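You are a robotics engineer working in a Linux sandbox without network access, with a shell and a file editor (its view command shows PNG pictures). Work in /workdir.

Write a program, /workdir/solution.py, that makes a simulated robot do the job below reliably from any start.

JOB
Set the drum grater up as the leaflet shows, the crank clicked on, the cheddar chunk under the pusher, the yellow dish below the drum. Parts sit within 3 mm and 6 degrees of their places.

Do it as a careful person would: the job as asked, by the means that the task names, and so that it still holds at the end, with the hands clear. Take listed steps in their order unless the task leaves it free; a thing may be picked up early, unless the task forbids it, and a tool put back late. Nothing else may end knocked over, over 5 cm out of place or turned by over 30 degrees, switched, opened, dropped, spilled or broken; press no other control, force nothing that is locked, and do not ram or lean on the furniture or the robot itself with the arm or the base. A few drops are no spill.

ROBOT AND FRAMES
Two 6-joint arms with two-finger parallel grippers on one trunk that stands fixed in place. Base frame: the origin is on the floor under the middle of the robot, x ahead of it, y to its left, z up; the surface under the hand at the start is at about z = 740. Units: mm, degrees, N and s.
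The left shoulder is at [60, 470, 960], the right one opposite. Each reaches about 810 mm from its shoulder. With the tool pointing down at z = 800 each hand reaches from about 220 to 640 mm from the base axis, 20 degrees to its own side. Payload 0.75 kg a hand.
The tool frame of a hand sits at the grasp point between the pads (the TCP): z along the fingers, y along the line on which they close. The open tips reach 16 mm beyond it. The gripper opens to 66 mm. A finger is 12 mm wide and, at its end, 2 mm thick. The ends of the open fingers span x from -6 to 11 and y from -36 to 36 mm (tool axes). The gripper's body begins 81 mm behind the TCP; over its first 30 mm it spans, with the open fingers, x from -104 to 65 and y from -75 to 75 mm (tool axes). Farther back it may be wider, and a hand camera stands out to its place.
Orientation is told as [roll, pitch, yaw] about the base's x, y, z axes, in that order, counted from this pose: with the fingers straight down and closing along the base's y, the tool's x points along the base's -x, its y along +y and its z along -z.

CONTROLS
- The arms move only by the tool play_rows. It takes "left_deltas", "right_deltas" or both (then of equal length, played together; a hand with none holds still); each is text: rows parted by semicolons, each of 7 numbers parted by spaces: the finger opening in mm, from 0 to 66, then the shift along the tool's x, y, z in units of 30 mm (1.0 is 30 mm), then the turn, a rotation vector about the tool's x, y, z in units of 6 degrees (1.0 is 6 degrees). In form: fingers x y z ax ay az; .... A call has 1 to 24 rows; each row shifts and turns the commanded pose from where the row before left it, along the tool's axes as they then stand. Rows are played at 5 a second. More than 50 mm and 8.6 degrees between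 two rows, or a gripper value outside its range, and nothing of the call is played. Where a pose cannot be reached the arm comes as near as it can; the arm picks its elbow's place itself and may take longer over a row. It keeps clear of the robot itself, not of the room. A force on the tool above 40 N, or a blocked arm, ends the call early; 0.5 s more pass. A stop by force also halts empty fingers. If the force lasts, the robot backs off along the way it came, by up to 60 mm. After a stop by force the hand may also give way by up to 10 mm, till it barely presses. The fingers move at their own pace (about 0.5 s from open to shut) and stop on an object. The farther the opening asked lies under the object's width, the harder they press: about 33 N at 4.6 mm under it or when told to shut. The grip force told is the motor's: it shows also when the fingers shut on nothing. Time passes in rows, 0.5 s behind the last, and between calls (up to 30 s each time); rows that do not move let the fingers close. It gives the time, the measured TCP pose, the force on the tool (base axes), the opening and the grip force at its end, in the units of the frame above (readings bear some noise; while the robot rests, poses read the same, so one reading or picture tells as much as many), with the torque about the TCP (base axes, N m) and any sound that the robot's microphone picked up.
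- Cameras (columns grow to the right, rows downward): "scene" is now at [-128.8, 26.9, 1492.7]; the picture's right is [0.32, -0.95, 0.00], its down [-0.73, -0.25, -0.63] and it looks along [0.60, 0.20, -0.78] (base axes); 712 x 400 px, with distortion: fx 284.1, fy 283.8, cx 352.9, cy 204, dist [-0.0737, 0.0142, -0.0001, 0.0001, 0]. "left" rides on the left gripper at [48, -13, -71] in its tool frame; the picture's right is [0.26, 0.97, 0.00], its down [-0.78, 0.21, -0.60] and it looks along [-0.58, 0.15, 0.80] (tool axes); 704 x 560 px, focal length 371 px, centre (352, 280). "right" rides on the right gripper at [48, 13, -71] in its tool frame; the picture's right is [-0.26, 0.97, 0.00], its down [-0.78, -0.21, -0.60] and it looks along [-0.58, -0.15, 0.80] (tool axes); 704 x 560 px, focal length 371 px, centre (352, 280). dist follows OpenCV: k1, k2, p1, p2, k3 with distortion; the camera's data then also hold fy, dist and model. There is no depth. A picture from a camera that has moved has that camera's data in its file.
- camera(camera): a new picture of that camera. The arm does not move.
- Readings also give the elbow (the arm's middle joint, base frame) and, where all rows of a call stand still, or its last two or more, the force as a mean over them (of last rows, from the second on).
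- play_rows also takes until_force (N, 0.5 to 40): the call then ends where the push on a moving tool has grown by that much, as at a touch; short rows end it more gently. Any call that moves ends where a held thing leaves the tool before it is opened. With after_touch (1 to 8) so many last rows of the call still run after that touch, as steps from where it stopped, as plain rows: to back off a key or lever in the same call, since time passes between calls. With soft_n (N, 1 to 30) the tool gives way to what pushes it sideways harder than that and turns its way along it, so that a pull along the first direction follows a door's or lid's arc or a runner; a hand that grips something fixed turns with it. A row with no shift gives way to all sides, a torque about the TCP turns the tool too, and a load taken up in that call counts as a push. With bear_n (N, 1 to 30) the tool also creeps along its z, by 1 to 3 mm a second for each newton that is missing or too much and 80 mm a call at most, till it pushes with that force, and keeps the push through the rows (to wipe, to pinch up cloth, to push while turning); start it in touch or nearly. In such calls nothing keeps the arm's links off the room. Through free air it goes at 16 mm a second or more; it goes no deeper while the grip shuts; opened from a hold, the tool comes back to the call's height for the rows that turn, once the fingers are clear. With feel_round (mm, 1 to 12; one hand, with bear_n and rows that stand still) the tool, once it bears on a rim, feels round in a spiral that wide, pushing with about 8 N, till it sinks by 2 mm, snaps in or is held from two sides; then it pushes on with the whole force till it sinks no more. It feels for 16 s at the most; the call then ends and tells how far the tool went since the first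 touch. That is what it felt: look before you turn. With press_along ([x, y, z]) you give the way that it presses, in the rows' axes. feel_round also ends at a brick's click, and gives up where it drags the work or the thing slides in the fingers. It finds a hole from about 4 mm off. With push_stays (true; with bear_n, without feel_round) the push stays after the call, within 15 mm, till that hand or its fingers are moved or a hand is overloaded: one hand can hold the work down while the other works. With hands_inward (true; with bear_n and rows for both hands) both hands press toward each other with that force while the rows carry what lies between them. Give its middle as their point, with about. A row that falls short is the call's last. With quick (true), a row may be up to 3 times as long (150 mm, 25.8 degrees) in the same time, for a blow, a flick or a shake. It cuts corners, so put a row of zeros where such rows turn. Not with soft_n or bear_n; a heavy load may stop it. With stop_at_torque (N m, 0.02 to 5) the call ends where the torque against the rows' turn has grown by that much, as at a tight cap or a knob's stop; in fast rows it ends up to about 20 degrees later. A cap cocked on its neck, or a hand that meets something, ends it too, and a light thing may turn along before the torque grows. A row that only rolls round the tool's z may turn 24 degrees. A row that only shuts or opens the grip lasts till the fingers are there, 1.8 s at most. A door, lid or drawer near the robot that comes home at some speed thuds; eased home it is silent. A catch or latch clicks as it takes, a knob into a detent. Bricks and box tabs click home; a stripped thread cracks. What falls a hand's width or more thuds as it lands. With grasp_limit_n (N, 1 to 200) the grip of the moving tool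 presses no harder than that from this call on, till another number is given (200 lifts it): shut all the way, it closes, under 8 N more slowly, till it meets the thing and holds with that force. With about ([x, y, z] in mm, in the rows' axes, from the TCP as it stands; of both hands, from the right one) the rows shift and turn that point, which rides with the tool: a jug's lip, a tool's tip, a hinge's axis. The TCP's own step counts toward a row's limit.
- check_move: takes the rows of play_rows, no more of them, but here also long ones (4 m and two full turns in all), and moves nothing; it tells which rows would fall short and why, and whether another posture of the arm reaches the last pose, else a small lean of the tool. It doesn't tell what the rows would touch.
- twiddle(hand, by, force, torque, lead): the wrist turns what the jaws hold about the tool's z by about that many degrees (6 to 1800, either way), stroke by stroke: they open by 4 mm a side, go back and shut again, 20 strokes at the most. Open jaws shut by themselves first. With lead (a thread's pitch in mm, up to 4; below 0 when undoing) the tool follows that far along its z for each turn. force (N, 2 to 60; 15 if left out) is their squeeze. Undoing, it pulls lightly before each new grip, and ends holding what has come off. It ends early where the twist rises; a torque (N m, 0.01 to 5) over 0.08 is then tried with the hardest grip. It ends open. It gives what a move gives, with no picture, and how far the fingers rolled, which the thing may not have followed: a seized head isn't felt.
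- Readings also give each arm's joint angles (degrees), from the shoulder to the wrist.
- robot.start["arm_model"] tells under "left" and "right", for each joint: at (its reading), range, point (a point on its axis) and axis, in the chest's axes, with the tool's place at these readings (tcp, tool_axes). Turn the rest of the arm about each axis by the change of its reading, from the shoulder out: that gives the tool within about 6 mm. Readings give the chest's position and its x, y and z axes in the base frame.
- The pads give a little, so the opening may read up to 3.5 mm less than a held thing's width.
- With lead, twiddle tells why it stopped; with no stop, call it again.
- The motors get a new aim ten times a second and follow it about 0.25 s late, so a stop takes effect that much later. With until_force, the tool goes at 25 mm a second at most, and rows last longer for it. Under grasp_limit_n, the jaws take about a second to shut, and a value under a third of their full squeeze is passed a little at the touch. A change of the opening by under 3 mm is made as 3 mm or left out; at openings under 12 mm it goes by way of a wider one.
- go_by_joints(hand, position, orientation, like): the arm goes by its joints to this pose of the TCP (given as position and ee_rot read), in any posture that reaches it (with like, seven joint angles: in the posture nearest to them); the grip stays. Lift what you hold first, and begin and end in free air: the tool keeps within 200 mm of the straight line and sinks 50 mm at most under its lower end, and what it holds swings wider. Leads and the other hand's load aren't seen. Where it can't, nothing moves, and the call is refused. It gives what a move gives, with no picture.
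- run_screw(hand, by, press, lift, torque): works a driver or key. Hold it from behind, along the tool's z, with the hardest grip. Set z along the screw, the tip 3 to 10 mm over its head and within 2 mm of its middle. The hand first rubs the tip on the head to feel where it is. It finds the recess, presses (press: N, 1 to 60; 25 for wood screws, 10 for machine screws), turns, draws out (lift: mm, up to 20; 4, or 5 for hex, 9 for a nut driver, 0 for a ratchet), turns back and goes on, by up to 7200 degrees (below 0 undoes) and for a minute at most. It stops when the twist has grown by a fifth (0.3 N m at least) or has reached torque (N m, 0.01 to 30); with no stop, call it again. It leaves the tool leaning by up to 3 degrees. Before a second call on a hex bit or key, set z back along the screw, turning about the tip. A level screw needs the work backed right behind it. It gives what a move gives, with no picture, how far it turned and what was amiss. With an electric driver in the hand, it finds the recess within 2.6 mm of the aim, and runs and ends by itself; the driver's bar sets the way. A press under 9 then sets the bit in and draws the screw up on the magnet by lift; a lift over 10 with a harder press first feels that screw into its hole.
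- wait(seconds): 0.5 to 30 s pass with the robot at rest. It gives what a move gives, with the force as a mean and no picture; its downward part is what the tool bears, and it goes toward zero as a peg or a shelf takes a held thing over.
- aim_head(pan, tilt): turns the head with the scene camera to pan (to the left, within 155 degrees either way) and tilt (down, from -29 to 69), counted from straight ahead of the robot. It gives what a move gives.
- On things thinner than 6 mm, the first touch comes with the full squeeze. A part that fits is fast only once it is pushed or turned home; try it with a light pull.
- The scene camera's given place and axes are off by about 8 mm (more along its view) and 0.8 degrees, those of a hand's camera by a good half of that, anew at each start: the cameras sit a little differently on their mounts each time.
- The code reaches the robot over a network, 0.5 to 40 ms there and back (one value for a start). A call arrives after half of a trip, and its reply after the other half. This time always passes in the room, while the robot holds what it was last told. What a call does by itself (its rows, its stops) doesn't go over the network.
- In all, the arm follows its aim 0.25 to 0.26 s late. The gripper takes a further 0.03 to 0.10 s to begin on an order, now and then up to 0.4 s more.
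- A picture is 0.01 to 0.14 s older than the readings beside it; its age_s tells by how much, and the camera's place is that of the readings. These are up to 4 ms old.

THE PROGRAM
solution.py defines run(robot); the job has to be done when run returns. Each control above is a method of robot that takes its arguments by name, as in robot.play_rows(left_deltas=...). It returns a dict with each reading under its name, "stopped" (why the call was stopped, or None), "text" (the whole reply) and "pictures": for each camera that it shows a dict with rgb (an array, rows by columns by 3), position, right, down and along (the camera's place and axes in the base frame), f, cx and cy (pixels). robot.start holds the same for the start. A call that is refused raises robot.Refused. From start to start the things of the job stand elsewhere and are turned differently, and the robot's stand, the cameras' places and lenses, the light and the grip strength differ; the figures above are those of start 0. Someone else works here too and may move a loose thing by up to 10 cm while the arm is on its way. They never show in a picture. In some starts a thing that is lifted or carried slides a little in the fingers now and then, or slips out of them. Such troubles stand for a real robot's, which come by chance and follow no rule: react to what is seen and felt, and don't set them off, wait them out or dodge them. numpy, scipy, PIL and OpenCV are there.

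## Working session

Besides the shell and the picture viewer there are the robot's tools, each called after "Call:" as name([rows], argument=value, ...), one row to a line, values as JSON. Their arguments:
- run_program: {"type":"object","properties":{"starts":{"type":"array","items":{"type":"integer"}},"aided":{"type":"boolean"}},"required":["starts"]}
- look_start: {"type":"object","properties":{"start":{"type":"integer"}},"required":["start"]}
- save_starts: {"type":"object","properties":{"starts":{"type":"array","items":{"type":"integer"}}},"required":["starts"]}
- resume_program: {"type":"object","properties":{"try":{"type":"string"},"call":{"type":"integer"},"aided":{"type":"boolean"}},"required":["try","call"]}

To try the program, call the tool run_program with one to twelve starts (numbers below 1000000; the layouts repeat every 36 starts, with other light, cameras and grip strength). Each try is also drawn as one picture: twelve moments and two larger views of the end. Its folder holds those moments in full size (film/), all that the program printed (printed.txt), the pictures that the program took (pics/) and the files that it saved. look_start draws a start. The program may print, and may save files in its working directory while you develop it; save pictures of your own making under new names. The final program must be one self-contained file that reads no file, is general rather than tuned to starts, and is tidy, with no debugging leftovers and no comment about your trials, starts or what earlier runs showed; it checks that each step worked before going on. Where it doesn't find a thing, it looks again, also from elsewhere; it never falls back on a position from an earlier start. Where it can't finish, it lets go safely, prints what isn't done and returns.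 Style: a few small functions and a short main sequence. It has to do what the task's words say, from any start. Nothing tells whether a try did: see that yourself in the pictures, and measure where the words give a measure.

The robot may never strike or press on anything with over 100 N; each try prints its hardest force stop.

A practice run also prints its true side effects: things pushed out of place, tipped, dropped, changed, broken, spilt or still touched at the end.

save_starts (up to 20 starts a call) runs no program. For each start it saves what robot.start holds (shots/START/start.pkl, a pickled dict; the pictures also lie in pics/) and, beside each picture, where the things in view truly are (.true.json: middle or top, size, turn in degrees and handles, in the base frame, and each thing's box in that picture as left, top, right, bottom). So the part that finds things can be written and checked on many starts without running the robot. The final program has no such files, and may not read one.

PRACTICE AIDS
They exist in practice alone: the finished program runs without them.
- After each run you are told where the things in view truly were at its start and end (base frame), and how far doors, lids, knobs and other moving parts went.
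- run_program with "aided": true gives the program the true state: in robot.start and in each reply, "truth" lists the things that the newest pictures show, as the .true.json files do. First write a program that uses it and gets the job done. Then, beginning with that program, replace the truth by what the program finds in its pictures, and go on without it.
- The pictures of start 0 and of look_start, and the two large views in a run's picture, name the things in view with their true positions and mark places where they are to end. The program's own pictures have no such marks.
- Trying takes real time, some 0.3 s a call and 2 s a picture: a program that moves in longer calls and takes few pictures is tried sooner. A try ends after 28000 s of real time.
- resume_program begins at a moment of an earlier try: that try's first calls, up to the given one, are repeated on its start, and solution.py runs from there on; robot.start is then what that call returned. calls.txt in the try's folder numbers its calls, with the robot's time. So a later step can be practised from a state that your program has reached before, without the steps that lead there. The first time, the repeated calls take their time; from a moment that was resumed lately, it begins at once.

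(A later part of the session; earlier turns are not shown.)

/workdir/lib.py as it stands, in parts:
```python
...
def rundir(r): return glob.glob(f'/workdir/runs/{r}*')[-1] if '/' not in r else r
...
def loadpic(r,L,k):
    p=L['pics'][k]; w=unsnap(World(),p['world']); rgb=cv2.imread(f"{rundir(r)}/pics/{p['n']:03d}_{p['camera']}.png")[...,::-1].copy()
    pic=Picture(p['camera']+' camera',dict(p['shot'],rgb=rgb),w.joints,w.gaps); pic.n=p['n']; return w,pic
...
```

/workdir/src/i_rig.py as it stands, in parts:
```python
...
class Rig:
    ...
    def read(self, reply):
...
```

View /workdir/v/a.png

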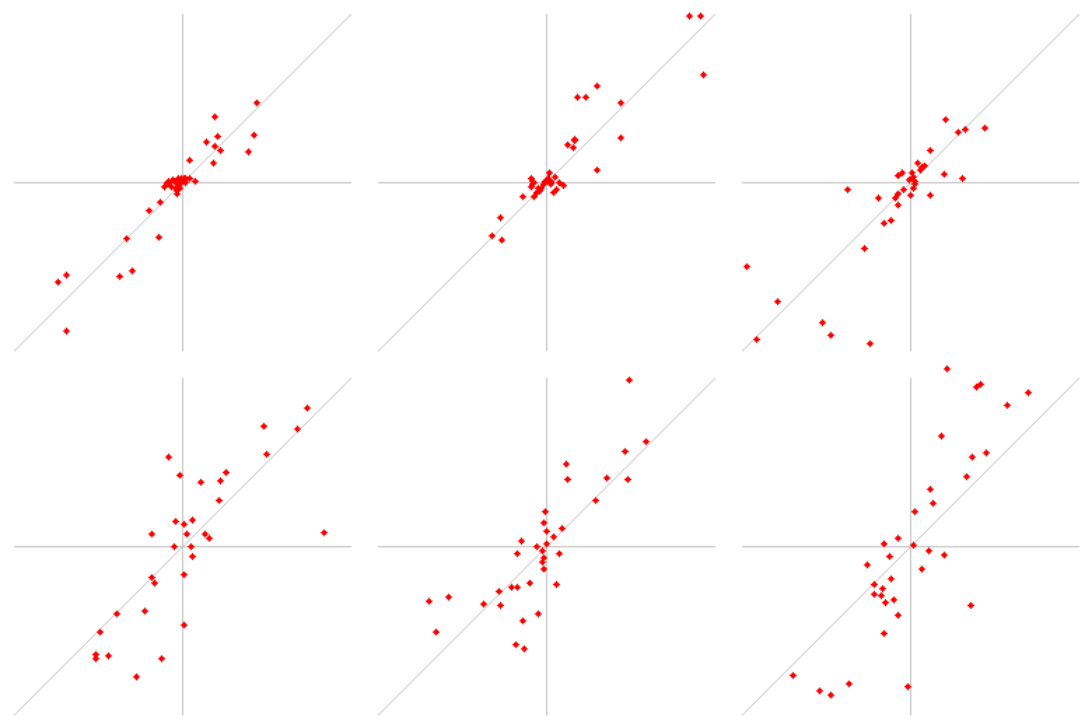

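```bash
cd /workdir; ls runs/011_start51/pics | grep png | tr '\n' ' '; python3 show.py 011_start51 l; grep camera runs/011_start51/calls.txt | tr '\n' ';'
```

```text
000_left.png 000_right.png 000_scene.png 005_scene.png 007_left.png 010_left.png 016_left.png 022_right.png 025_right.png 031_right.png 038_left.png 045_left.png 048_left.png 053_right.png 054_left.png 061_right.png 062_left.png 065_right.png 066_left.png 073_left.png 081_left.png 084_left.png 087_right.png 088_left.png 093_right.png 094_left.png 097_right.png 098_left.png 0 left 
0 right 
4 scene bas0.76 hou0.65 dis0.66 dru0.68 cra0.69 che0.68 pus0.58 col0.78 chu0.65
6 left bas0.62 hou0.85 dis0.55 dru0.63 cra0.61 che0.63 pus0.73 col0.64 chu0.52
8 left bas0.98 cra0.74 che0.73 pus0.80 chu0.47
12 left bas0.70 hou0.77 dis0.55 dru0.44 cra0.46 pus0.65
16 right bas0.84 hou0.78 dis0.76 dru0.71 cra0.85 che0.90 pus0.87 col0.83 chu0.84
18 right bas0.91 hou0.89 dru0.76 cra0.92 che0.82 col0.59 chu0.80
22 right bas0.81 hou0.87 dis0.85 dru0.79 cra0.91 che0.85 pus0.80 col0.84 chu0.70
27 left col0.73 bas0.68 cra0.79
33 left col0.88 bas0.65 dis0.57 cra0.86
35 left col0.89 bas0.84 cra0.87 che0.83
39 right bas0.80 col0.86 hou0.98 dis0.65 dru0.85 cra0.94 che0.85
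40 left bas0.78 col0.91 cra0.88 che0.76
45 right bas0.80 col0.84 hou0.97 dru0.86 cra0.95 che0.90
46 left bas0.87 col0.72 cra0.82
49 right bas0.75 col0.82 hou0.97 dis0.69 dru0.86 cra0.92 che0.88
50 left bas0.82 col0.73 cra0.83 che0.72
55 left hou0.91 bas0.60 pus0.65 col0.73
62 left hou0.95 bas0.57 pus0.55 col0.56
64 left hou0.91 chu0.58
67 right col0.58 hou0.91 bas0.74 cra0.97
68 left hou0.89 chu0.58
71 right col0.68 hou0.93 bas0.80 cra0.97
72 left hou0.91 chu0.58
75 right col0.33 hou0.28 bas0.75 cra0.74
76 left hou0.34 pus0.73 chu0.42
4 7.9 s camera;6 11.5 s camera;8 16.1 s camera;12 29.9 s camera;16 42.0 s camera;18 47.4 s camera;22 61.3 s camera;27 77.6 s camera;33 85.7 s camera;35 89.2 s camera;39 97.7 s camera;40 97.9 s camera;45 112.1 s camera;46 112.3 s camera;49 115.9 s camera;50 116.1 s camera;55 130.6 s camera;62 140.2 s camera;64 144.0 s camera;67 150.1 s camera;68 150.2 s camera;71 169.7 s camera;72 169.9 s camera;75 173.3 s camera;76 173.4 s camera;
```

```bash
cd /workdir; python3 - <<'E'
s=open('lib.py').read()
s=s.replace('''rgb=cv2.imread(f"{rundir(r)}/pics/{p['n']:03d}_{p['camera']}.png")[...,::-1].copy()''','''rgb=cv2.imread(picfile(r,L,k))[...,::-1].copy()''')
s+='''def picfile(r,L,k):
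    p=L['pics'][k]
    if p['n']==0: return f"{rundir(r)}/pics/000_{p['camera']}.png"
    F=sorted([f for f in glob.glob(rundir(r)+'/pics/*.png') if not f.split('/')[-1].startswith('000')],key=lambda f:int(f.split('/')[-1].split('_')[0]))
    return F[k-len(L['pics'])]
'''
open('lib.py','w').write(s)
E
python3 show.py 011_start51 37-76 column 380 5
```

```text
(no output)
```

View /workdir/v/a.png

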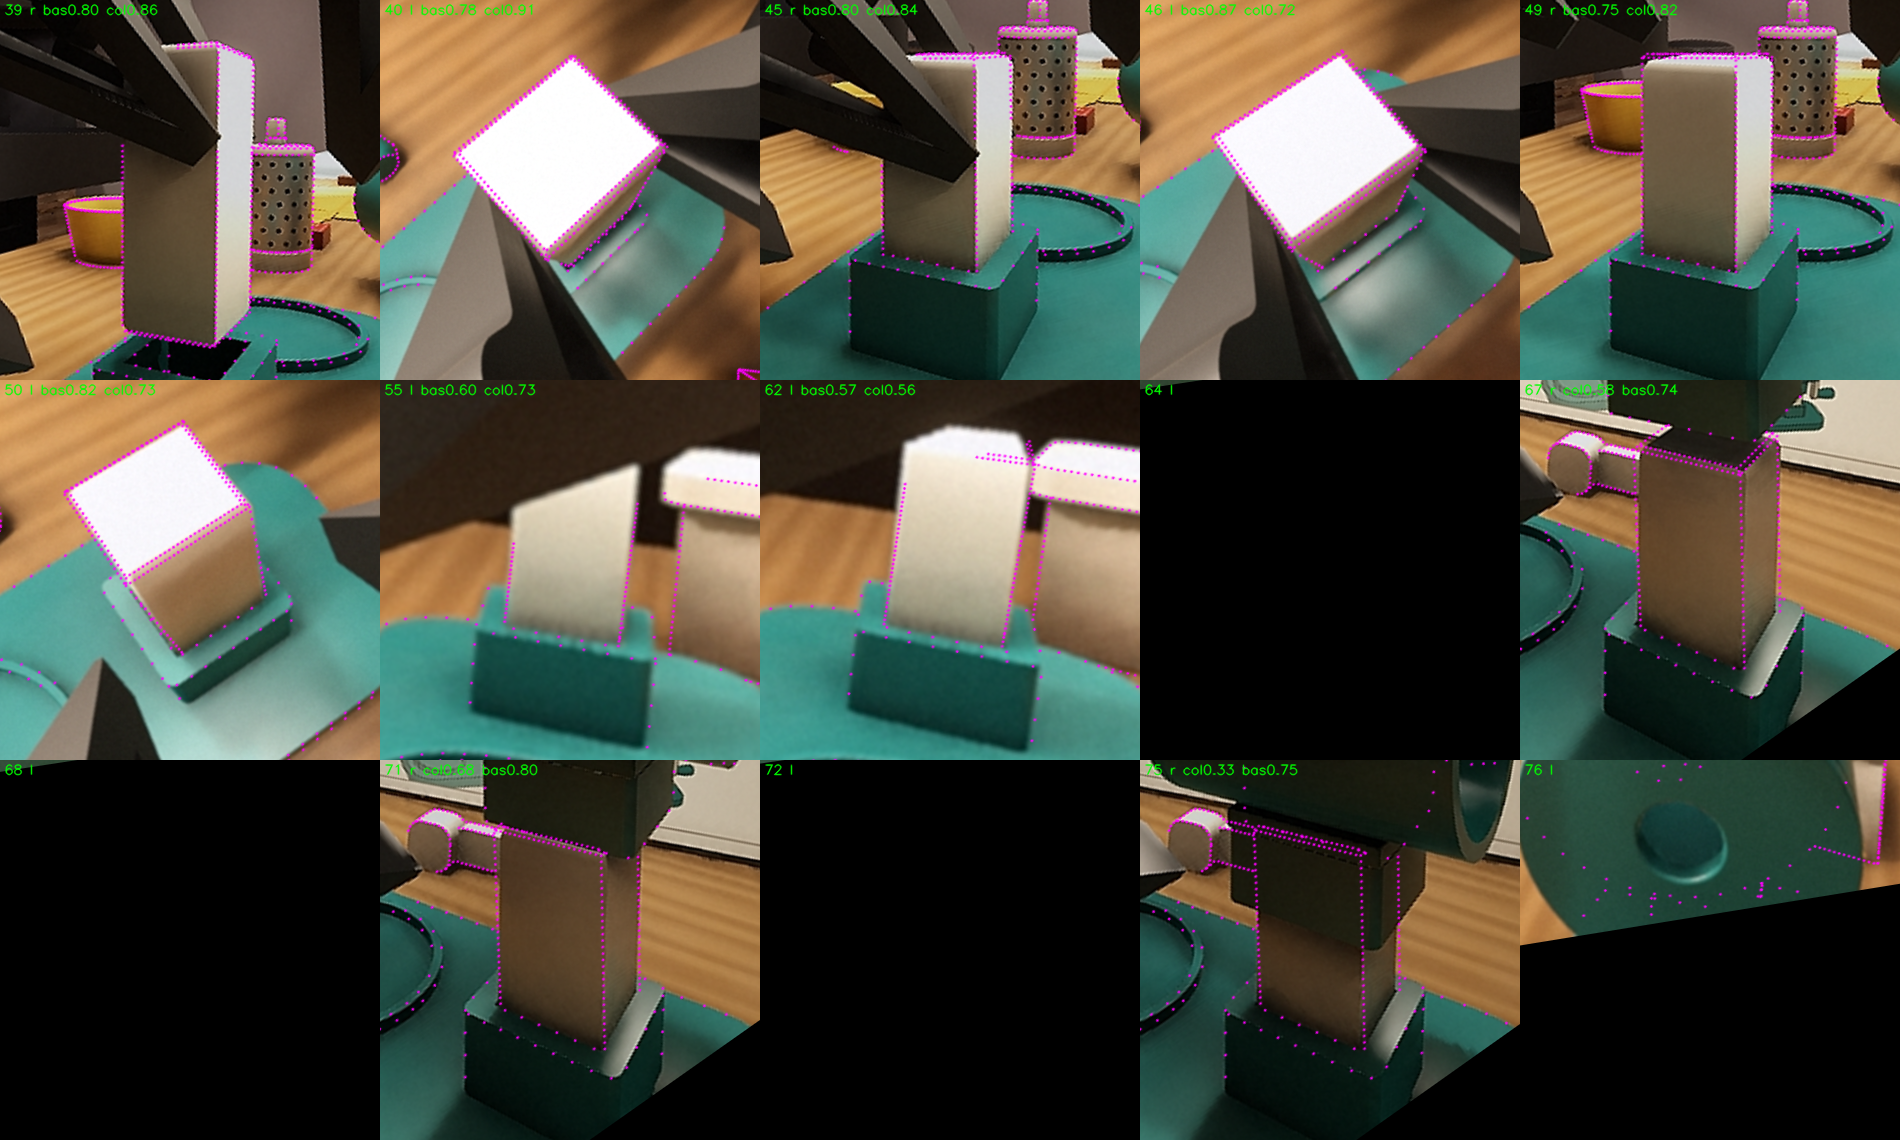

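```bash
cd /workdir && ls && ls src dev && wc -l src/*.py dev/*.py && cat build.sh && cat src/a_geometry.py src/b_shapes.py
```

```text
D.pkl
OB.pkl
__pycache__
ba.py
build.sh
dev
devarm.py
devlib.py
devmesh.py
devmodels.py
fing.py
fitdev.py
kin.py
lib.py
old
ov.py
par.json
pics
runs
shots
show.py
solution.py
src
start0
sv.pkl
t.py
t2.py
tab.py
up.py
v
dev:
common.py
e1.py
exp.py
survey.py

src:
a_geometry.py
b_shapes.py
c_parts.py
d_belief.py
e_vision.py
f_world.py
h_plan.py
i_rig.py
j_survey.py
k_skills.py
  139 src/a_geometry.py
   97 src/b_shapes.py
  108 src/c_parts.py
   86 src/d_belief.py
  145 src/e_vision.py
  135 src/f_world.py
  206 src/h_plan.py
   98 src/i_rig.py
   35 src/j_survey.py
   65 src/k_skills.py
   46 dev/common.py
   11 dev/e1.py
   43 dev/exp.py
   13 dev/survey.py
 1227 total
#!/bin/bash
cd /workdir
if [ -z "$1" ]; then cat src/[a-z]_*.py > solution.py; else cat src/[a-z]_*.py dev/common.py dev/exp.py dev/$1.py > solution.py; fi
python3 -m py_compile solution.py && wc -l solution.py
"""Assembles the drum grater in the leaflet's order.

The parts are found by fitting their shapes to the pictures. One Kalman filter holds their poses together with the errors
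of the arms and cameras, so that every picture also calibrates the robot. Lengths are in mm, angles in degrees.
"""
from dataclasses import dataclass, field
from functools import cache, cached_property

import cv2
import numpy as np
from numpy.linalg import inv, norm, solve
from scipy.spatial import ConvexHull, cKDTree
from scipy.spatial.distance import cdist
from scipy.spatial.transform import Rotation

TABLE = 740.0
OPEN = 66.0
SIDES = {"left": 1, "right": -1}
RANDOM = np.random.default_rng(0)


class Trouble(Exception):
    """A step did not go as planned."""


# ---------------------------------------------------------------------------------------------------------------- poses

def se3(twist):
    """Pose from a shift and a rotation vector; like the helpers below, it also takes arrays of them."""
    twist = np.asarray(twist, float)
    flat = twist.reshape(-1, 6)
    poses = np.tile(np.eye(4), (len(flat), 1, 1))
    poses[:, :3, :3] = Rotation.from_rotvec(flat[:, 3:], degrees=True).as_matrix()
    poses[:, :3, 3] = flat[:, :3]
    return poses.reshape(twist.shape[:-1] + (4, 4))


def log6(pose):
    turns = Rotation.from_matrix(pose[..., :3, :3].reshape(-1, 3, 3)).as_rotvec(degrees=True)
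    return np.concatenate([pose[..., :3, 3], turns.reshape(pose.shape[:-2] + (3,))], -1)


def shift(x=0, y=0, z=0):
    return se3(np.stack(np.broadcast_arrays(x, y, z, 0, 0, 0), -1))


def turn(x=0, y=0, z=0):
    return se3(np.stack(np.broadcast_arrays(0, 0, 0, x, y, z), -1))


def axes(x, y, z, origin=(0, 0, 0)):
    """Pose with the given axes."""
    pose = shift(*origin)
    pose[:3, :3] = Rotation.from_matrix(np.column_stack([x, y, z])).as_matrix()
    return pose


def placed(pose, points):
    return points @ np.swapaxes(pose[..., :3, :3], -1, -2) + pose[..., None, :3, 3]


def unit(vectors):
    return vectors / (norm(vectors, axis=-1, keepdims=True) + 1e-12)


def adjoint(pose):
    """Carries a small twist out of the pose's frame."""
    rotation = pose[:3, :3]
    return np.block([[rotation, np.cross(np.eye(3), np.radians(pose[:3, 3])) @ rotation], [np.zeros((3, 3)), rotation]])


def between(start, end, shares):
    """Poses at these shares of the straight way from start to end."""
    return start @ se3(np.multiply.outer(shares, log6(inv(start) @ end)))


def apart(a, b):
    """Distance and angle between poses."""
    twist = log6(inv(a) @ b)
    return norm(twist[..., :3], axis=-1), norm(twist[..., 3:], axis=-1)


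# ----------------------------------------------------------------------------------------------------------- kinematics

SHOULDERS = {side: shift(60, 470 * sign, 960) for side, sign in SIDES.items()}
LINKS = np.array([shift(), shift(), shift(60, 0, 300) @ turn(y=-90), shift(300), shift(), shift()])
JOINT_AXES = np.eye(6)[[5, 4, 4, 3, 4, 3]]
FLANGE = shift(200) @ turn(y=90)
JOINT_LIMITS = np.array([[-120, -80, 18, -160, 10, -171], [120, 68, 170, 160, 122, 171]])
MOUNTS = {side: axes([0.2558 * s, 0.9667, 0], [-0.7757, 0.2051 * s, -0.5968], [-0.5769, 0.1529 * s, 0.8024],
                     [48, -12.7 * s, -71]) for side, s in SIDES.items()}


def joint_steps(q):
    """Pose of each link in the one before it."""
    return LINKS @ se3(np.asarray(q)[..., None] * JOINT_AXES)


def link_poses(q):
    """Poses of the six links in the shoulder's frame."""
    poses = joint_steps(q)
    for joint in range(1, 6):
        poses[..., joint, :, :] = poses[..., joint - 1, :, :] @ poses[..., joint, :, :]
    return poses


def forward(q):
    return link_poses(q)[..., 5, :, :] @ FLANGE


def inverse(tool):
    """Joint angles for a tool pose in the shoulder's frame; out of reach, the elbow comes out past its limit."""
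    hand = tool @ inv(FLANGE)
    x, y, z = np.moveaxis(hand[..., :3, 3], -1, 0)
    upper, fore = np.hypot(60, 300), 300
    span = np.clip(norm(hand[..., :3, 3], axis=-1), 30, upper + fore - 1e-3)
    waist, rise = np.degrees(np.arctan2(y, x)), np.degrees(np.arctan2(z, np.hypot(x, y)))
    lift = np.degrees(np.arccos((upper ** 2 + span ** 2 - fore ** 2) / (2 * upper * span)))
    pitch = np.degrees(np.arccos((fore ** 2 + span ** 2 - upper ** 2) / (2 * fore * span))) - rise
    shoulder = np.degrees(np.arctan2(300, 60)) - rise - lift
    w = turn(y=-pitch) @ turn(z=-waist) @ hand
    wrist = np.degrees([np.arctan2(w[..., 1, 0], -w[..., 2, 0]), np.arccos(np.clip(w[..., 0, 0], -1, 1)),
                        np.arctan2(w[..., 0, 1], w[..., 0, 2])])
    return np.stack([waist, shoulder, pitch + 90 - shoulder, *wrist], -1)


def joint_room(q):
    """Degrees left to the nearest joint limit."""
    return np.minimum(q - JOINT_LIMITS[0], JOINT_LIMITS[1] - q).min(-1)


def sag(q):
    """How far the hand's weight drags each joint from its command."""
    links = link_poses(q)
    weight = (links[..., 5, :, :] @ FLANGE @ [-10, 0, -130, 1])[..., None, :3]
    joint_axes = np.einsum("...jab,jb->...ja", links[..., :3, :3], JOINT_AXES[:, 3:])
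    return np.cross(joint_axes, weight - links[..., :3, 3])[..., 2] * [0, -0.0023, -0.0022, -0.0084, -0.0038, -0.015]


# --------------------------------------------------------------------------------------------------------------- shapes

def skin(rings):
    """Triangles that join each ring of corners to the next."""
    a, b = rings, np.roll(rings, -1, 1)
    return np.concatenate([np.stack([a[:-1], b[:-1], b[1:]], 2), np.stack([a[:-1], b[1:], a[1:]], 2)]).reshape(-1, 3, 3)


def loft(sections, pose=np.eye(4), steps=4):
    """Solid whose sections are rounded boxes: half length, half width, corner radius, height."""
    angle = np.concatenate([np.linspace(quarter, quarter + 1, steps) for quarter in range(4)]) * np.pi / 2
    sx, sy = np.repeat([1, -1, -1, 1], steps), np.repeat([1, 1, -1, -1], steps)
    rings = [np.c_[sx * (x - r) + r * np.cos(angle), sy * (y - r) + r * np.sin(angle), 0 * angle + z]
             for x, y, r, z in sections]
    return skin(placed(pose, np.array(rings)))


def lathe(profile, pose=np.eye(4), steps=9):
    return loft([(r, r, r, z) for r, z in profile], pose, steps)


def block(x, y, r, bottom, top, pose=np.eye(4), steps=4):
    return loft([(0, 0, 0, bottom), (x, y, r, bottom), (x, y, r, top), (0, 0, 0, top)], pose, steps)


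class Shape:
    """Coloured solids, with the edges between their faces and points spread over their surface."""

    def __init__(self, *solids):
        faces = np.concatenate([triangles for _, triangles in solids])
        owner = np.repeat(np.arange(len(solids)), [len(triangles) for _, triangles in solids])
        normals = np.cross(faces[:, 1] - faces[:, 0], faces[:, 2] - faces[:, 0])
        keep = norm(normals, axis=1) > 1e-4
        self.faces, self.normals, self.owner = faces[keep], unit(normals[keep]), owner[keep]
        self.colours = np.array([colour for colour, _ in solids])[self.owner]
        self.corners = np.unique(self.faces.reshape(-1, 3).round(3), axis=0)
        self.centre = (self.corners.min(0) + self.corners.max(0)) / 2
        self.radius = norm(self.corners - self.centre, axis=1).max()

    @cached_property
    def edges(self):
        """Both ends of each edge, the two faces that meet there, and whether they make a crease."""
        sides = {(owner, *face[k], *face[k - 2]): index
                 for index, (owner, face) in enumerate(zip(self.owner, self.faces.round(3).tolist())) for k in range(3)}
        pairs = [(key[1:], (index, sides.get((key[0], *key[4:], *key[1:4]), index))) for key, index in sides.items()]
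        ends, faces = np.array([p[0] for p in pairs]).reshape(-1, 2, 3), np.array([p[1] for p in pairs])
        flatness = (self.normals[faces[:, 0]] * self.normals[faces[:, 1]]).sum(1)
        keep = (faces[:, 0] < faces[:, 1]) & (flatness < 0.9999)
        return ends[keep], faces[keep], flatness[keep] < 0.8

    @cached_property
    def surface(self):
        """Points about 3 mm apart, and the face that each lies on."""
        points, owners = [], []
        for index, face in enumerate(self.faces):
            shares = np.linspace(0, 1, int(norm(face - face[[1, 2, 0]], axis=1).max() / 2.5) + 2)
            u, v = (grid[np.add.outer(shares, shares) <= 1.001] for grid in np.meshgrid(shares, shares))
            points.append(np.c_[u, v, 1 - u - v] @ face)
            owners.append(np.full(len(u), index))
        points, owners = np.concatenate(points), np.concatenate(owners)
        order = RANDOM.permutation(len(points))
        keep = RANDOM.permutation(order[np.unique(np.floor(points[order] / 3), axis=0, return_index=True)[1]])
        return points[keep], owners[keep]


def fingers(gap, margin=0.0):
    """The two fingers in the tool's frame."""
    sections = np.array([(-25, 22, 6.4, 36, -68), (-25, 21.8, 6.4, 30, -50), (-14.4, 15.5, 3.45, 17.6, -20),
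                         (-1.7, 8.25, 0, 1.73, 16.2)]) + margin * np.array([-1, 1, -1, 1, 1])
    rings = np.array([[[x1, y0, z], [x1, y1, z], [x0, y1, z], [x0, y0, z]] for x0, x1, y0, y1, z in sections])
    finger = skin(np.concatenate([rings[:1, [0] * 4], rings, rings[-1:, [0] * 4]])) + [0, gap / 2, 0]
    return Shape(("black", finger), ("black", (finger * [1, -1, 1])[:, ::-1]))


FINGER_BALLS = np.array([(x, y, z, r) for xs, y, z, r in [
    ((0.5, 6), 1, 14.5, 1.8), ((-1, 7), 2.6, 8, 2.8), ((-3, 7), 5.2, 0, 4.2), ((-5, 7.5), 7.8, -10, 5.8),
    ((-7.5, 8.5), 11, -22, 7.8), ((-10, 9), 15, -37, 10.3), ((-13, 11), 19, -55, 13), ((-10, 10), 20, -73, 13)] for x in xs])
PALM_BALLS = np.array([(0, y, -98, 25) for y in (-56, -28, 0, 28, 56)] + [(0, 0, z, 36) for z in (-130, -165, -200)]
                      + [(-78, 0, -122, 35), (-45, 0, -130, 27), (48, -12, -88, 21), (48, 12, -88, 21)], float)
BALL_RADII = np.r_[FINGER_BALLS[:, 3], FINGER_BALLS[:, 3], PALM_BALLS[:, 3], [33] * 6, [45] * 5]


def hand_balls(gap):
    """Centres of balls that fill the hand, in the tool's frame."""
    finger = FINGER_BALLS[:, :3] + np.multiply.outer(gap, [0, 0.5, 0])[..., None, :]
    palm = np.broadcast_to(PALM_BALLS[:, :3], finger.shape[:-2] + (len(PALM_BALLS), 3))
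    return np.concatenate([finger, finger * [1, -1, 1], palm], -2)


def arm_balls(q, gap):
    """Centres of balls that fill the hand and the arm, in the shoulder's frame."""
    links = link_poses(q)
    return np.concatenate([placed(links[..., 5, :, :] @ FLANGE, hand_balls(gap)),
                           placed(links[..., 2, :, :], np.outer(np.arange(6), [50, 0, 0])),
                           placed(links[..., 1, :, :], np.outer(np.arange(1, 6), [0, 0, 58]))], -2)
```

```bash
cd /workdir && cat src/c_parts.py src/d_belief.py src/e_vision.py
```

```text
# ---------------------------------------------------------------------------------------------------------------- parts

SHAPES = {
    "base": Shape(
        ("teal", block(100, 52, 29.8, 0, 15.8, steps=7)),
        ("teal", lathe([(40, 15.8), (40, 19), (36.6, 19), (36.6, 15.8)], shift(-50))),
        ("teal", loft([(22.1, 20.2, 3.6, 15.8), (22.1, 20.2, 3.6, 40), (15.2, 13.2, 0, 40), (15.2, 13.2, 0, 15.8)],
                      shift(40)))),
    "housing": Shape(
        ("teal", lathe([(28.4, -40), (32.9, -40), (32.9, 40), (8.4, 40), (8.4, 36), (28.4, 36), (28.4, -40)],
                       shift(z=55) @ turn(y=90))),
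        ("teal", loft([(24.8, 20.8, 2.7, 77), (24.8, 20.8, 2.7, 101), (20.9, 16.8, 0, 101), (20.9, 16.8, 0, 77)])),
        ("teal", loft([(0, 0, 0, 21), (15.3, 13.3, 0, 21), (15.3, 13.3, 0, 0), (20.8, 19, 2.6, 0), (20.8, 19, 2.6, 31)]))),
    "dish": Shape(("yellow", lathe([(0, 0), (34.1, 0), (43.1, 43), (41.7, 43), (32.3, 4.7), (0, 4.7)]))),
    "drum": Shape(
        ("white", lathe([(25, 14.8), (25, 0), (27.8, 0), (27.8, 14.8), (25, 14.8)])),
        ("steel", lathe([(25, 84.2), (25, 14.8), (27.8, 14.8), (27.8, 84.2)])),
        ("white", lathe([(0, 84.2), (27.9, 84.2), (27.9, 88.8), (26.2, 90.4), (0, 90.4)])),
        ("white", lathe([(7.4, 90.4), (7.4, 95.9), (0, 95.9)], steps=5)),
        ("white", block(4.7, 4.7, 0, 95.9, 110))),
    "crank": Shape(
        ("white", loft([(0, 0, 0, 15), (5.4, 5.4, 0, 15), (5.4, 5.4, 0, 0), (12.1, 12.1, 8, 0), (12.1, 12.1, 8, 18.9),
                        (0, 0, 0, 18.9)], steps=5)),
        ("white", block(36.75, 9.1, 8.5, 0, 9, shift(41.75), steps=5)),
        ("teal", lathe([(8.35, 9), (11.4, 40.3), (8.1, 46), (0, 46)], shift(68.2), steps=6))),
    "cheddar": Shape(("orange", block(18.4, 14.2, 0, 0, 42))),
    "pusher": Shape(("white", block(20.2, 16.05, 0, 0, 56.2)), ("white", block(26, 22, 7.35, 56.2, 66))),
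    "column": Shape(("white", loft([(0, 0, 0, 0), (14, 12, 0, 0), (15, 13, 0, 1), (15, 13, 0, 74), (14, 12, 0, 75),
                                    (0, 0, 0, 75)]))),
    "chute": Shape(("clear", loft([(25.55, 21.7, 0, 0), (28.5, 24.5, 3, 0), (28.5, 24.5, 3, 11.8), (24.4, 20.4, 2.7, 11.8),
                                   (24.4, 20.4, 2.7, 60), (21.2, 17.2, 0, 60), (21.2, 17.2, 0, 12.1),
                                   (25.55, 21.7, 0, 12.1), (25.55, 21.7, 0, 0)]))),
}


def box_pinches(x, y, heights, tip=10, cost=0.0):
    """Pinches across both widths of a box: the pads' frame, the width, how far the tips reach beyond, and a cost."""
    return [(shift(z=z) @ turn(z=angle), width, tip, cost) for z in heights for angle, width in ((90, x), (0, y))]


PINCHES = {
    "base": box_pinches(44.3, 40.3, [31]),
    "column": box_pinches(30, 26, [18, 37.5, 57], 12),
    "housing": box_pinches(49.7, 41.6, [96], 7)[:1] + box_pinches(49.7, 41.6, [93], 9)[1:] + box_pinches(41.7, 38, [10], 8, 1),
    "drum": [(shift(z=z) @ turn(z=angle), 55.6, tip, cost) for angle in range(0, 180, 15)
             for z, tip, cost in ((4, 4, 3), (22, 9, 0.6), (34, 9, 0), (48, 9, 0), (66, 9, 0))],
    "crank": [(shift(z=15) @ turn(z=90), 24.2, 6, 0), (shift(z=12), 24.2, 8, 0), (shift(34, 0, 4.5) @ turn(x=90), 9, 6, 0),
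              (shift(34, 0, 6), 18.2, 4, 0)],
    "cheddar": box_pinches(38, 30, [9, 21, 33], 9),
    "chute": box_pinches(48.9, 40.9, [30, 46], 12),
    "pusher": box_pinches(52, 44, [61], 7) + box_pinches(40.4, 32.1, [22, 42], 10, 0.3),
    "dish": [(turn(z=angle) @ shift(0, 39.9, 33) @ turn(x=-12.8), 2, 9, 0) for angle in range(0, 360, 20)],
}


def box_turns(height=None):
    """The turns that leave a box as it was; given its height, also those that swap its ends."""
    turns = turn(z=[0, 180])
    return turns if height is None else np.r_[turns, turns @ shift(z=height) @ turn(x=180)]


SYMMETRIES = {"base": turn(z=[0]), "housing": turn(z=[0]), "crank": turn(z=[0]), "column": box_turns(75),
              "cheddar": box_turns(42), "chute": box_turns(), "pusher": box_turns(), "drum": turn(z=[0, 90, 180, 270]),
              "dish": turn(z=np.arange(0, 360, 20))}


@dataclass
class Seat:
    """Where a part belongs in its host, the way out of there, and for how far it is guided on that way."""
    host: str
    pose: np.ndarray
    out: tuple
    depth: float
    spins: tuple = (0,)


SEATS = {
    "column": Seat("base", shift(40, 0, 16), (0, 0, 1), 24),
    "housing": Seat("column", shift(z=54), (0, 0, 1), 21),
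    "drum": Seat("housing", shift(-54.4, 0, 55) @ turn(y=90), (-1, 0, 0), 76, tuple(range(0, 90, 15))),
    "crank": Seat("drum", shift(z=96), (0, 0, 1), 14, (0, 90, 180, 270)),
    "cheddar": Seat("housing", shift(z=83), (0, 0, 1), 18),
    "chute": Seat("housing", shift(z=89), (0, 0, 1), 12),
    "pusher": Seat("chute", shift(z=36), (0, 0, 1), 24),
    "dish": Seat("base", shift(-50, 0, 15.8), (0, 0, 1), 3.5),
}


@cache
def rests_of(name):
    """Poses, centred over the origin, in which a part lies still on a level top; the one on its foot comes first."""
    shape, found = SHAPES[name], []
    corners = shape.corners - shape.surface[0].mean(0)
    for down in np.unique(ConvexHull(corners).equations[:, :3].round(4), axis=0):
        pose = np.eye(4)
        pose[:3, :3] = Rotation.align_vectors([0, 0, -1], down)[0].as_matrix()
        feet = placed(pose, corners)
        height = -feet[:, 2].min()
        margin = -ConvexHull(feet[feet[:, 2] < 0.3 - height, :2], qhull_options="QJ").equations[:, 2].max()
        centre = placed(pose, shape.centre[None])[0]
        found.append((margin / height + (down[2] < -0.999), down, shift(-centre[0], -centre[1], -placed(pose, shape.corners)[:, 2].min()) @ pose))
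    rests = []
    for steadiness, down, pose in sorted(found, key=lambda entry: -entry[0]):
        if steadiness > 0.09 and all((SYMMETRIES[name][:, :3, :3] @ down @ rest[2, :3]).min() > -0.7 for rest in rests):
            rests.append(pose)
    return np.array(rests)


# --------------------------------------------------------------------------------------------------------------- belief

@dataclass
class Frame:
    parent: str
    slot: slice
    rest: np.ndarray
    error: np.ndarray = field(default_factory=lambda: np.eye(4))


class Belief:
    """A tree of frames that hang from the room, with one covariance over the errors of all of them."""

    def __init__(self):
        self.frames, self.cov = {}, np.zeros((0, 0))

    def put(self, name, parent, pose, sigma):
        """Sets a frame afresh, independent of all others."""
        if name in self.frames:
            slot = self.frames[name].slot
        else:
            slot = slice(len(self.cov), len(self.cov) + 6)
            self.cov = np.pad(self.cov, (0, 6))
        self.frames[name] = Frame(parent, slot, pose)
        self.cov[slot], self.cov[:, slot] = 0, 0
        self.loosen(name, sigma)

    def loosen(self, name, sigma, axes_of=None):
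        """Adds uncertainty to a frame, along its own axes or those of the pose axes_of."""
        slot = self.frames[name].slot
        carry = np.eye(6) if axes_of is None else adjoint(inv(self.pose(name)) @ axes_of)
        self.cov[slot, slot] += carry @ np.diag(np.square(sigma)) @ carry.T

    def fade(self, name, keep, sigma):
        """Forgets part of a frame's error."""
        frame = self.frames[name]
        frame.error = se3(keep * log6(frame.error))
        self.cov[frame.slot] *= keep
        self.cov[:, frame.slot] *= keep
        self.loosen(name, np.multiply(sigma, np.sqrt(1 - keep ** 2)))

    def chain(self, name):
        """A frame's pose in the room, and how its twist depends on the errors."""
        pose, jacobian = np.eye(4), np.zeros((6, len(self.cov)))
        while name != "room":
            frame = self.frames[name]
            jacobian[:, frame.slot] = adjoint(inv(pose))
            pose, name = frame.rest @ frame.error @ pose, frame.parent
        return pose, jacobian

    def pose(self, name, seen_from="room"):
        if seen_from != "room":
            return inv(self.pose(seen_from)) @ self.pose(name)
        frame = self.frames.get(name)
        return np.eye(4) if name == "room" else self.pose(frame.parent) @ frame.rest @ frame.error

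    def relative(self, name, seen_from):
        """Pose of one frame in another, with its jacobian and covariance."""
        (pose, jacobian), (origin, origin_jacobian) = self.chain(name), self.chain(seen_from)
        jacobian = jacobian - adjoint(inv(pose) @ origin) @ origin_jacobian
        return inv(origin) @ pose, jacobian, jacobian @ self.cov @ jacobian.T

    def attach(self, name, parent):
        """Hangs a frame from another parent, leaving it where it is."""
        pose, jacobian, _ = self.relative(name, parent)
        slot = self.frames[name].slot
        self.cov[slot] = jacobian @ self.cov
        self.cov[:, slot] = self.cov @ jacobian.T
        self.frames[name] = Frame(parent, slot, pose)

    def fuse(self, jacobian, before, twist, after):
        """Takes in that a relative pose, with covariance before, has been found to be off by twist, with covariance after."""
        gain = solve(before, jacobian @ self.cov).T
        self.cov -= gain @ (before - after) @ gain.T
        self.cov = (self.cov + self.cov.T) / 2
        for frame, step in zip(self.frames.values(), se3((gain @ twist).reshape(-1, 6))):
            frame.error = frame.error @ step

    def hold_to(self, name, seen_from, pose, sigma, axes_of=None):
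        """Takes in that a frame lies at this pose in another, to within sigma along its own axes or those of axes_of."""
        now, jacobian, cov = self.relative(name, seen_from)
        carry = np.eye(6) if axes_of is None else adjoint(inv(self.pose(name)) @ axes_of)
        before = cov + carry @ np.diag(np.square(sigma)) @ carry.T
        self.fuse(jacobian, before, log6(inv(now) @ pose), 0 * before)


# --------------------------------------------------------------------------------------------------------------- vision

DIRECTIONS = 8


class Picture:
    """A picture without distortion, and what stood between its camera and the parts."""

    def __init__(self, camera, shot, joints, gaps):
        self.camera, self.joints, self.gaps = camera, joints, gaps
        rgb, self.f, self.centre = shot["rgb"], shot["f"], np.array([shot["cx"], shot["cy"]]) - 0.5
        if "dist" in shot:
            lens = np.array([[self.f, 0, self.centre[0]], [0, shot["fy"], self.centre[1]], [0, 0, 1]])
            self.f, self.centre = 1.5 * self.f, 1.5 * self.centre
            ideal = np.array([[self.f, 0, self.centre[0]], [0, self.f, self.centre[1]], [0, 0, 1]])
            size = (rgb.shape[1] * 3 // 2, rgb.shape[0] * 3 // 2)
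            maps = cv2.initUndistortRectifyMap(lens, np.array(shot["dist"]), None, ideal, size, cv2.CV_32FC1)
            rgb = cv2.remap(rgb, *maps, cv2.INTER_CUBIC)
        self.rgb, self.size = rgb, np.array(rgb.shape[1::-1])

    @cached_property
    def tones(self):
        """Brightness and two colour differences, all logarithmic."""
        logs = np.log(cv2.GaussianBlur(self.rgb.astype(np.float32), (0, 0), 0.7) + 25)
        return cv2.transform(logs, np.array([[1 / 3, 1 / 3, 1 / 3], [1, 0, -1], [-0.58, 1.16, -0.58]]))

    @cached_property
    def edge_maps(self):
        """How clearly an edge of each direction passes near each pixel, with a narrow and a wide tolerance."""
        gx, gy = (cv2.Sobel(self.tones, cv2.CV_32F, *order, scale=1 / 8) for order in ((1, 0), (0, 1)))
        xx, xy, yy = (cv2.transform(a * b, np.ones((1, 3))) for a, b in ((gx, gx), (gx, gy), (gy, gy)))
        angles = np.arange(DIRECTIONS) * np.pi / DIRECTIONS
        slopes = [np.sqrt(np.abs(xx * c * c + 2 * xy * c * s + yy * s * s))
                  for c, s in zip(np.cos(angles).tolist(), np.sin(angles).tolist())]
        edges = [np.maximum(slope - 1.5 * slopes[k - DIRECTIONS // 2] - 0.008, 0) for k, slope in enumerate(slopes)]
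        edges = [edge / (edge + 0.02) for edge in edges]
        return [np.array([cv2.GaussianBlur(cv2.dilate(edge, np.ones((size, size))), (0, 0), blur) for edge in edges])
                for size, blur in ((1, 1), (5, 2.5))]

    def project(self, points):
        return points[..., :2] / np.maximum(points[..., 2:], 5) * self.f + self.centre

    def covers(self, points):
        pixels = self.project(points)
        return (points[..., 2] > 20) & (pixels > 4).all(-1) & (pixels < self.size - 5).all(-1)

    def edge_pixels(self, view, points, directions):
        """Where edge points fall in the picture, and the edges' normals there."""
        pixels = self.project(placed(view, points))
        along = unit(self.project(placed(view, points + 0.1 * directions)) - pixels)
        return pixels, along[..., ::-1] * [-1, 1]

    def read(self, maps, layers, pixels):
        columns, rows = np.moveaxis(np.clip(np.rint(pixels), 0, self.size - 1).astype(int), -1, 0)
        return maps[layers, rows, columns]

    def edge_support(self, views, points, directions, wide):
        pixels, normals = self.edge_pixels(views, points, directions)
        layers = np.rint(np.arctan2(normals[..., 1], normals[..., 0]) * DIRECTIONS / np.pi).astype(int) % DIRECTIONS
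        return self.read(self.edge_maps[wide], layers, pixels)

    def nearest_edges(self, pixels, normals, reach):
        """Offset along each normal to the edge that suits best, and how clear that edge is."""
        steps = np.arange(-np.ceil(reach) - 1.5, np.ceil(reach) + 1.6, 0.5)
        lines = pixels[:, None] + normals[:, None] * steps[:, None]
        beside = (normals[:, ::-1] * [-1.5, 1.5])[:, None]
        tones = sum(cv2.remap(self.tones, (lines + k * beside).astype(np.float32), None, cv2.INTER_LINEAR,
                              borderMode=cv2.BORDER_REPLICATE) for k in (-1, 0, 1)) / 3
        slope = norm(tones[:, 3:] - tones[:, :-3], axis=2)
        before, here, after, offsets = slope[:, :-2], slope[:, 1:-1], slope[:, 2:], steps[2:-3] + 0.25
        merit = (here > before) * (here >= after) * here / (here + 0.06) * np.exp(-2 * (offsets / reach) ** 2)
        best = np.arange(len(pixels)), merit.argmax(1)
        nudge = 0.25 * (before - after)[best] / np.minimum((before - 2 * here + after)[best], -1e-6)
        return offsets[best[1]] + np.clip(nudge, -0.5, 0.5), np.clip((here[best] - 0.02) / 0.06, 0, 1) * (merit[best] > 0)


def behind_faces(points, faces):
    """Which points lie behind any of the triangles, all in the camera's frame."""
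    normals = np.cross(faces[:, 1] - faces[:, 0], faces[:, 2] - faces[:, 0])
    depths = (normals * faces[:, 0]).sum(1)
    faces, normals, depths = (a[depths < 0].astype(np.float32) for a in (faces, normals, depths))
    nearer = (points - unit(points)).astype(np.float32)
    covered = nearer @ normals.T < depths
    for k in range(3):
        covered &= nearer @ np.cross(faces[:, k - 1], faces[:, k]).T <= 0
    return covered.any(1)


def behind_balls(points, centres, radii):
    along = unit(points) @ centres.T
    return ((along > 0) & (along < norm(points, axis=1)[:, None]) & ((centres ** 2).sum(1) - along ** 2 < radii ** 2)).any(1)


def outline(shape, view, count, creases=True):
    """About count points on the edges that a camera sees of a shape at the pose view, and the edges' directions."""
    ends, faces, crease = shape.edges
    front = (shape.normals * (inv(view)[:3, 3] - shape.faces[:, 0])).sum(1) > 0
    ends = ends[(front[faces].sum(1) == 1) | (creases & crease & front[faces].any(1))]
    rays = unit(placed(view, ends))
    lengths = norm(rays[:, 1] - rays[:, 0], axis=1) + 1e-9
    marks = (np.arange(count) + 0.5) / count * lengths.sum()
    index = np.searchsorted(lengths.cumsum(), marks)
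    spans = ends[index, 1] - ends[index, 0]
    points = ends[index, 1] - spans * ((lengths.cumsum()[index] - marks) / lengths[index])[:, None]
    seen = ~behind_faces(placed(view, points), placed(view, shape.faces))
    return points[seen], unit(spans[seen])


def pixel_jacobian(picture, view, points, normals):
    """How far edge points move along their normals with a twist of their shape."""
    seen = placed(view, points)
    pull = np.c_[normals, -(normals * seen[:, :2]).sum(1) / seen[:, 2]] * picture.f / seen[:, 2:] @ view[:3, :3]
    return np.c_[pull, np.radians(np.cross(points, pull))]


def search_twist(score, cov, count=1500):
    """The twist with the best score among those that the covariance allows, by ever narrower sampling."""
    root, mean, spread = np.linalg.cholesky(cov), np.zeros(6), 1.3 * np.eye(6)
    for stage in range(7):
        draws = mean + RANDOM.standard_normal((count if stage == 0 else 400, 6)) @ spread.T
        merit = 60 * score(se3(draws @ root.T), stage < 4) - 0.5 * (draws ** 2).sum(1)
        best = draws[np.argsort(-merit)[:20]]
        mean = best[:1 if stage < 2 else 5].mean(0)
        spread = np.linalg.cholesky(0.7 * np.cov(best.T) + 0.05 * spread @ spread.T)
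    return root @ mean


def fit_edges(picture, view, points, directions, cov, twist):
    """Refines a twist till the edge points lie on edges; gives it, its covariance and the share of points that do."""
    scale = picture.f / np.median(placed(view, points)[:, 2])
    slack = np.hypot(0.45, 0.22 * scale)
    for reach in (3 + 3 * slack, 2 + 2 * slack, 1.5 + 1.5 * slack):
        now = view @ se3(twist)
        pixels, normals = picture.edge_pixels(now, points, directions)
        offsets, clarity = picture.nearest_edges(pixels, normals, reach)
        jacobian, step = pixel_jacobian(picture, now, points, normals), np.zeros(6)
        for _ in range(4):
            misses = offsets - jacobian @ step
            weighted = jacobian.T * clarity / (1 + (misses / (0.3 * reach)) ** 2) / (slack ** 2 * max(len(points) / 14, 4))
            after = inv(weighted @ jacobian + inv(cov))
            step = after @ (weighted @ offsets - solve(cov, twist))
        twist = twist + step
    return twist, after, np.mean(np.sqrt(clarity) * (np.abs(offsets - jacobian @ step) < 1.8 * slack))
```

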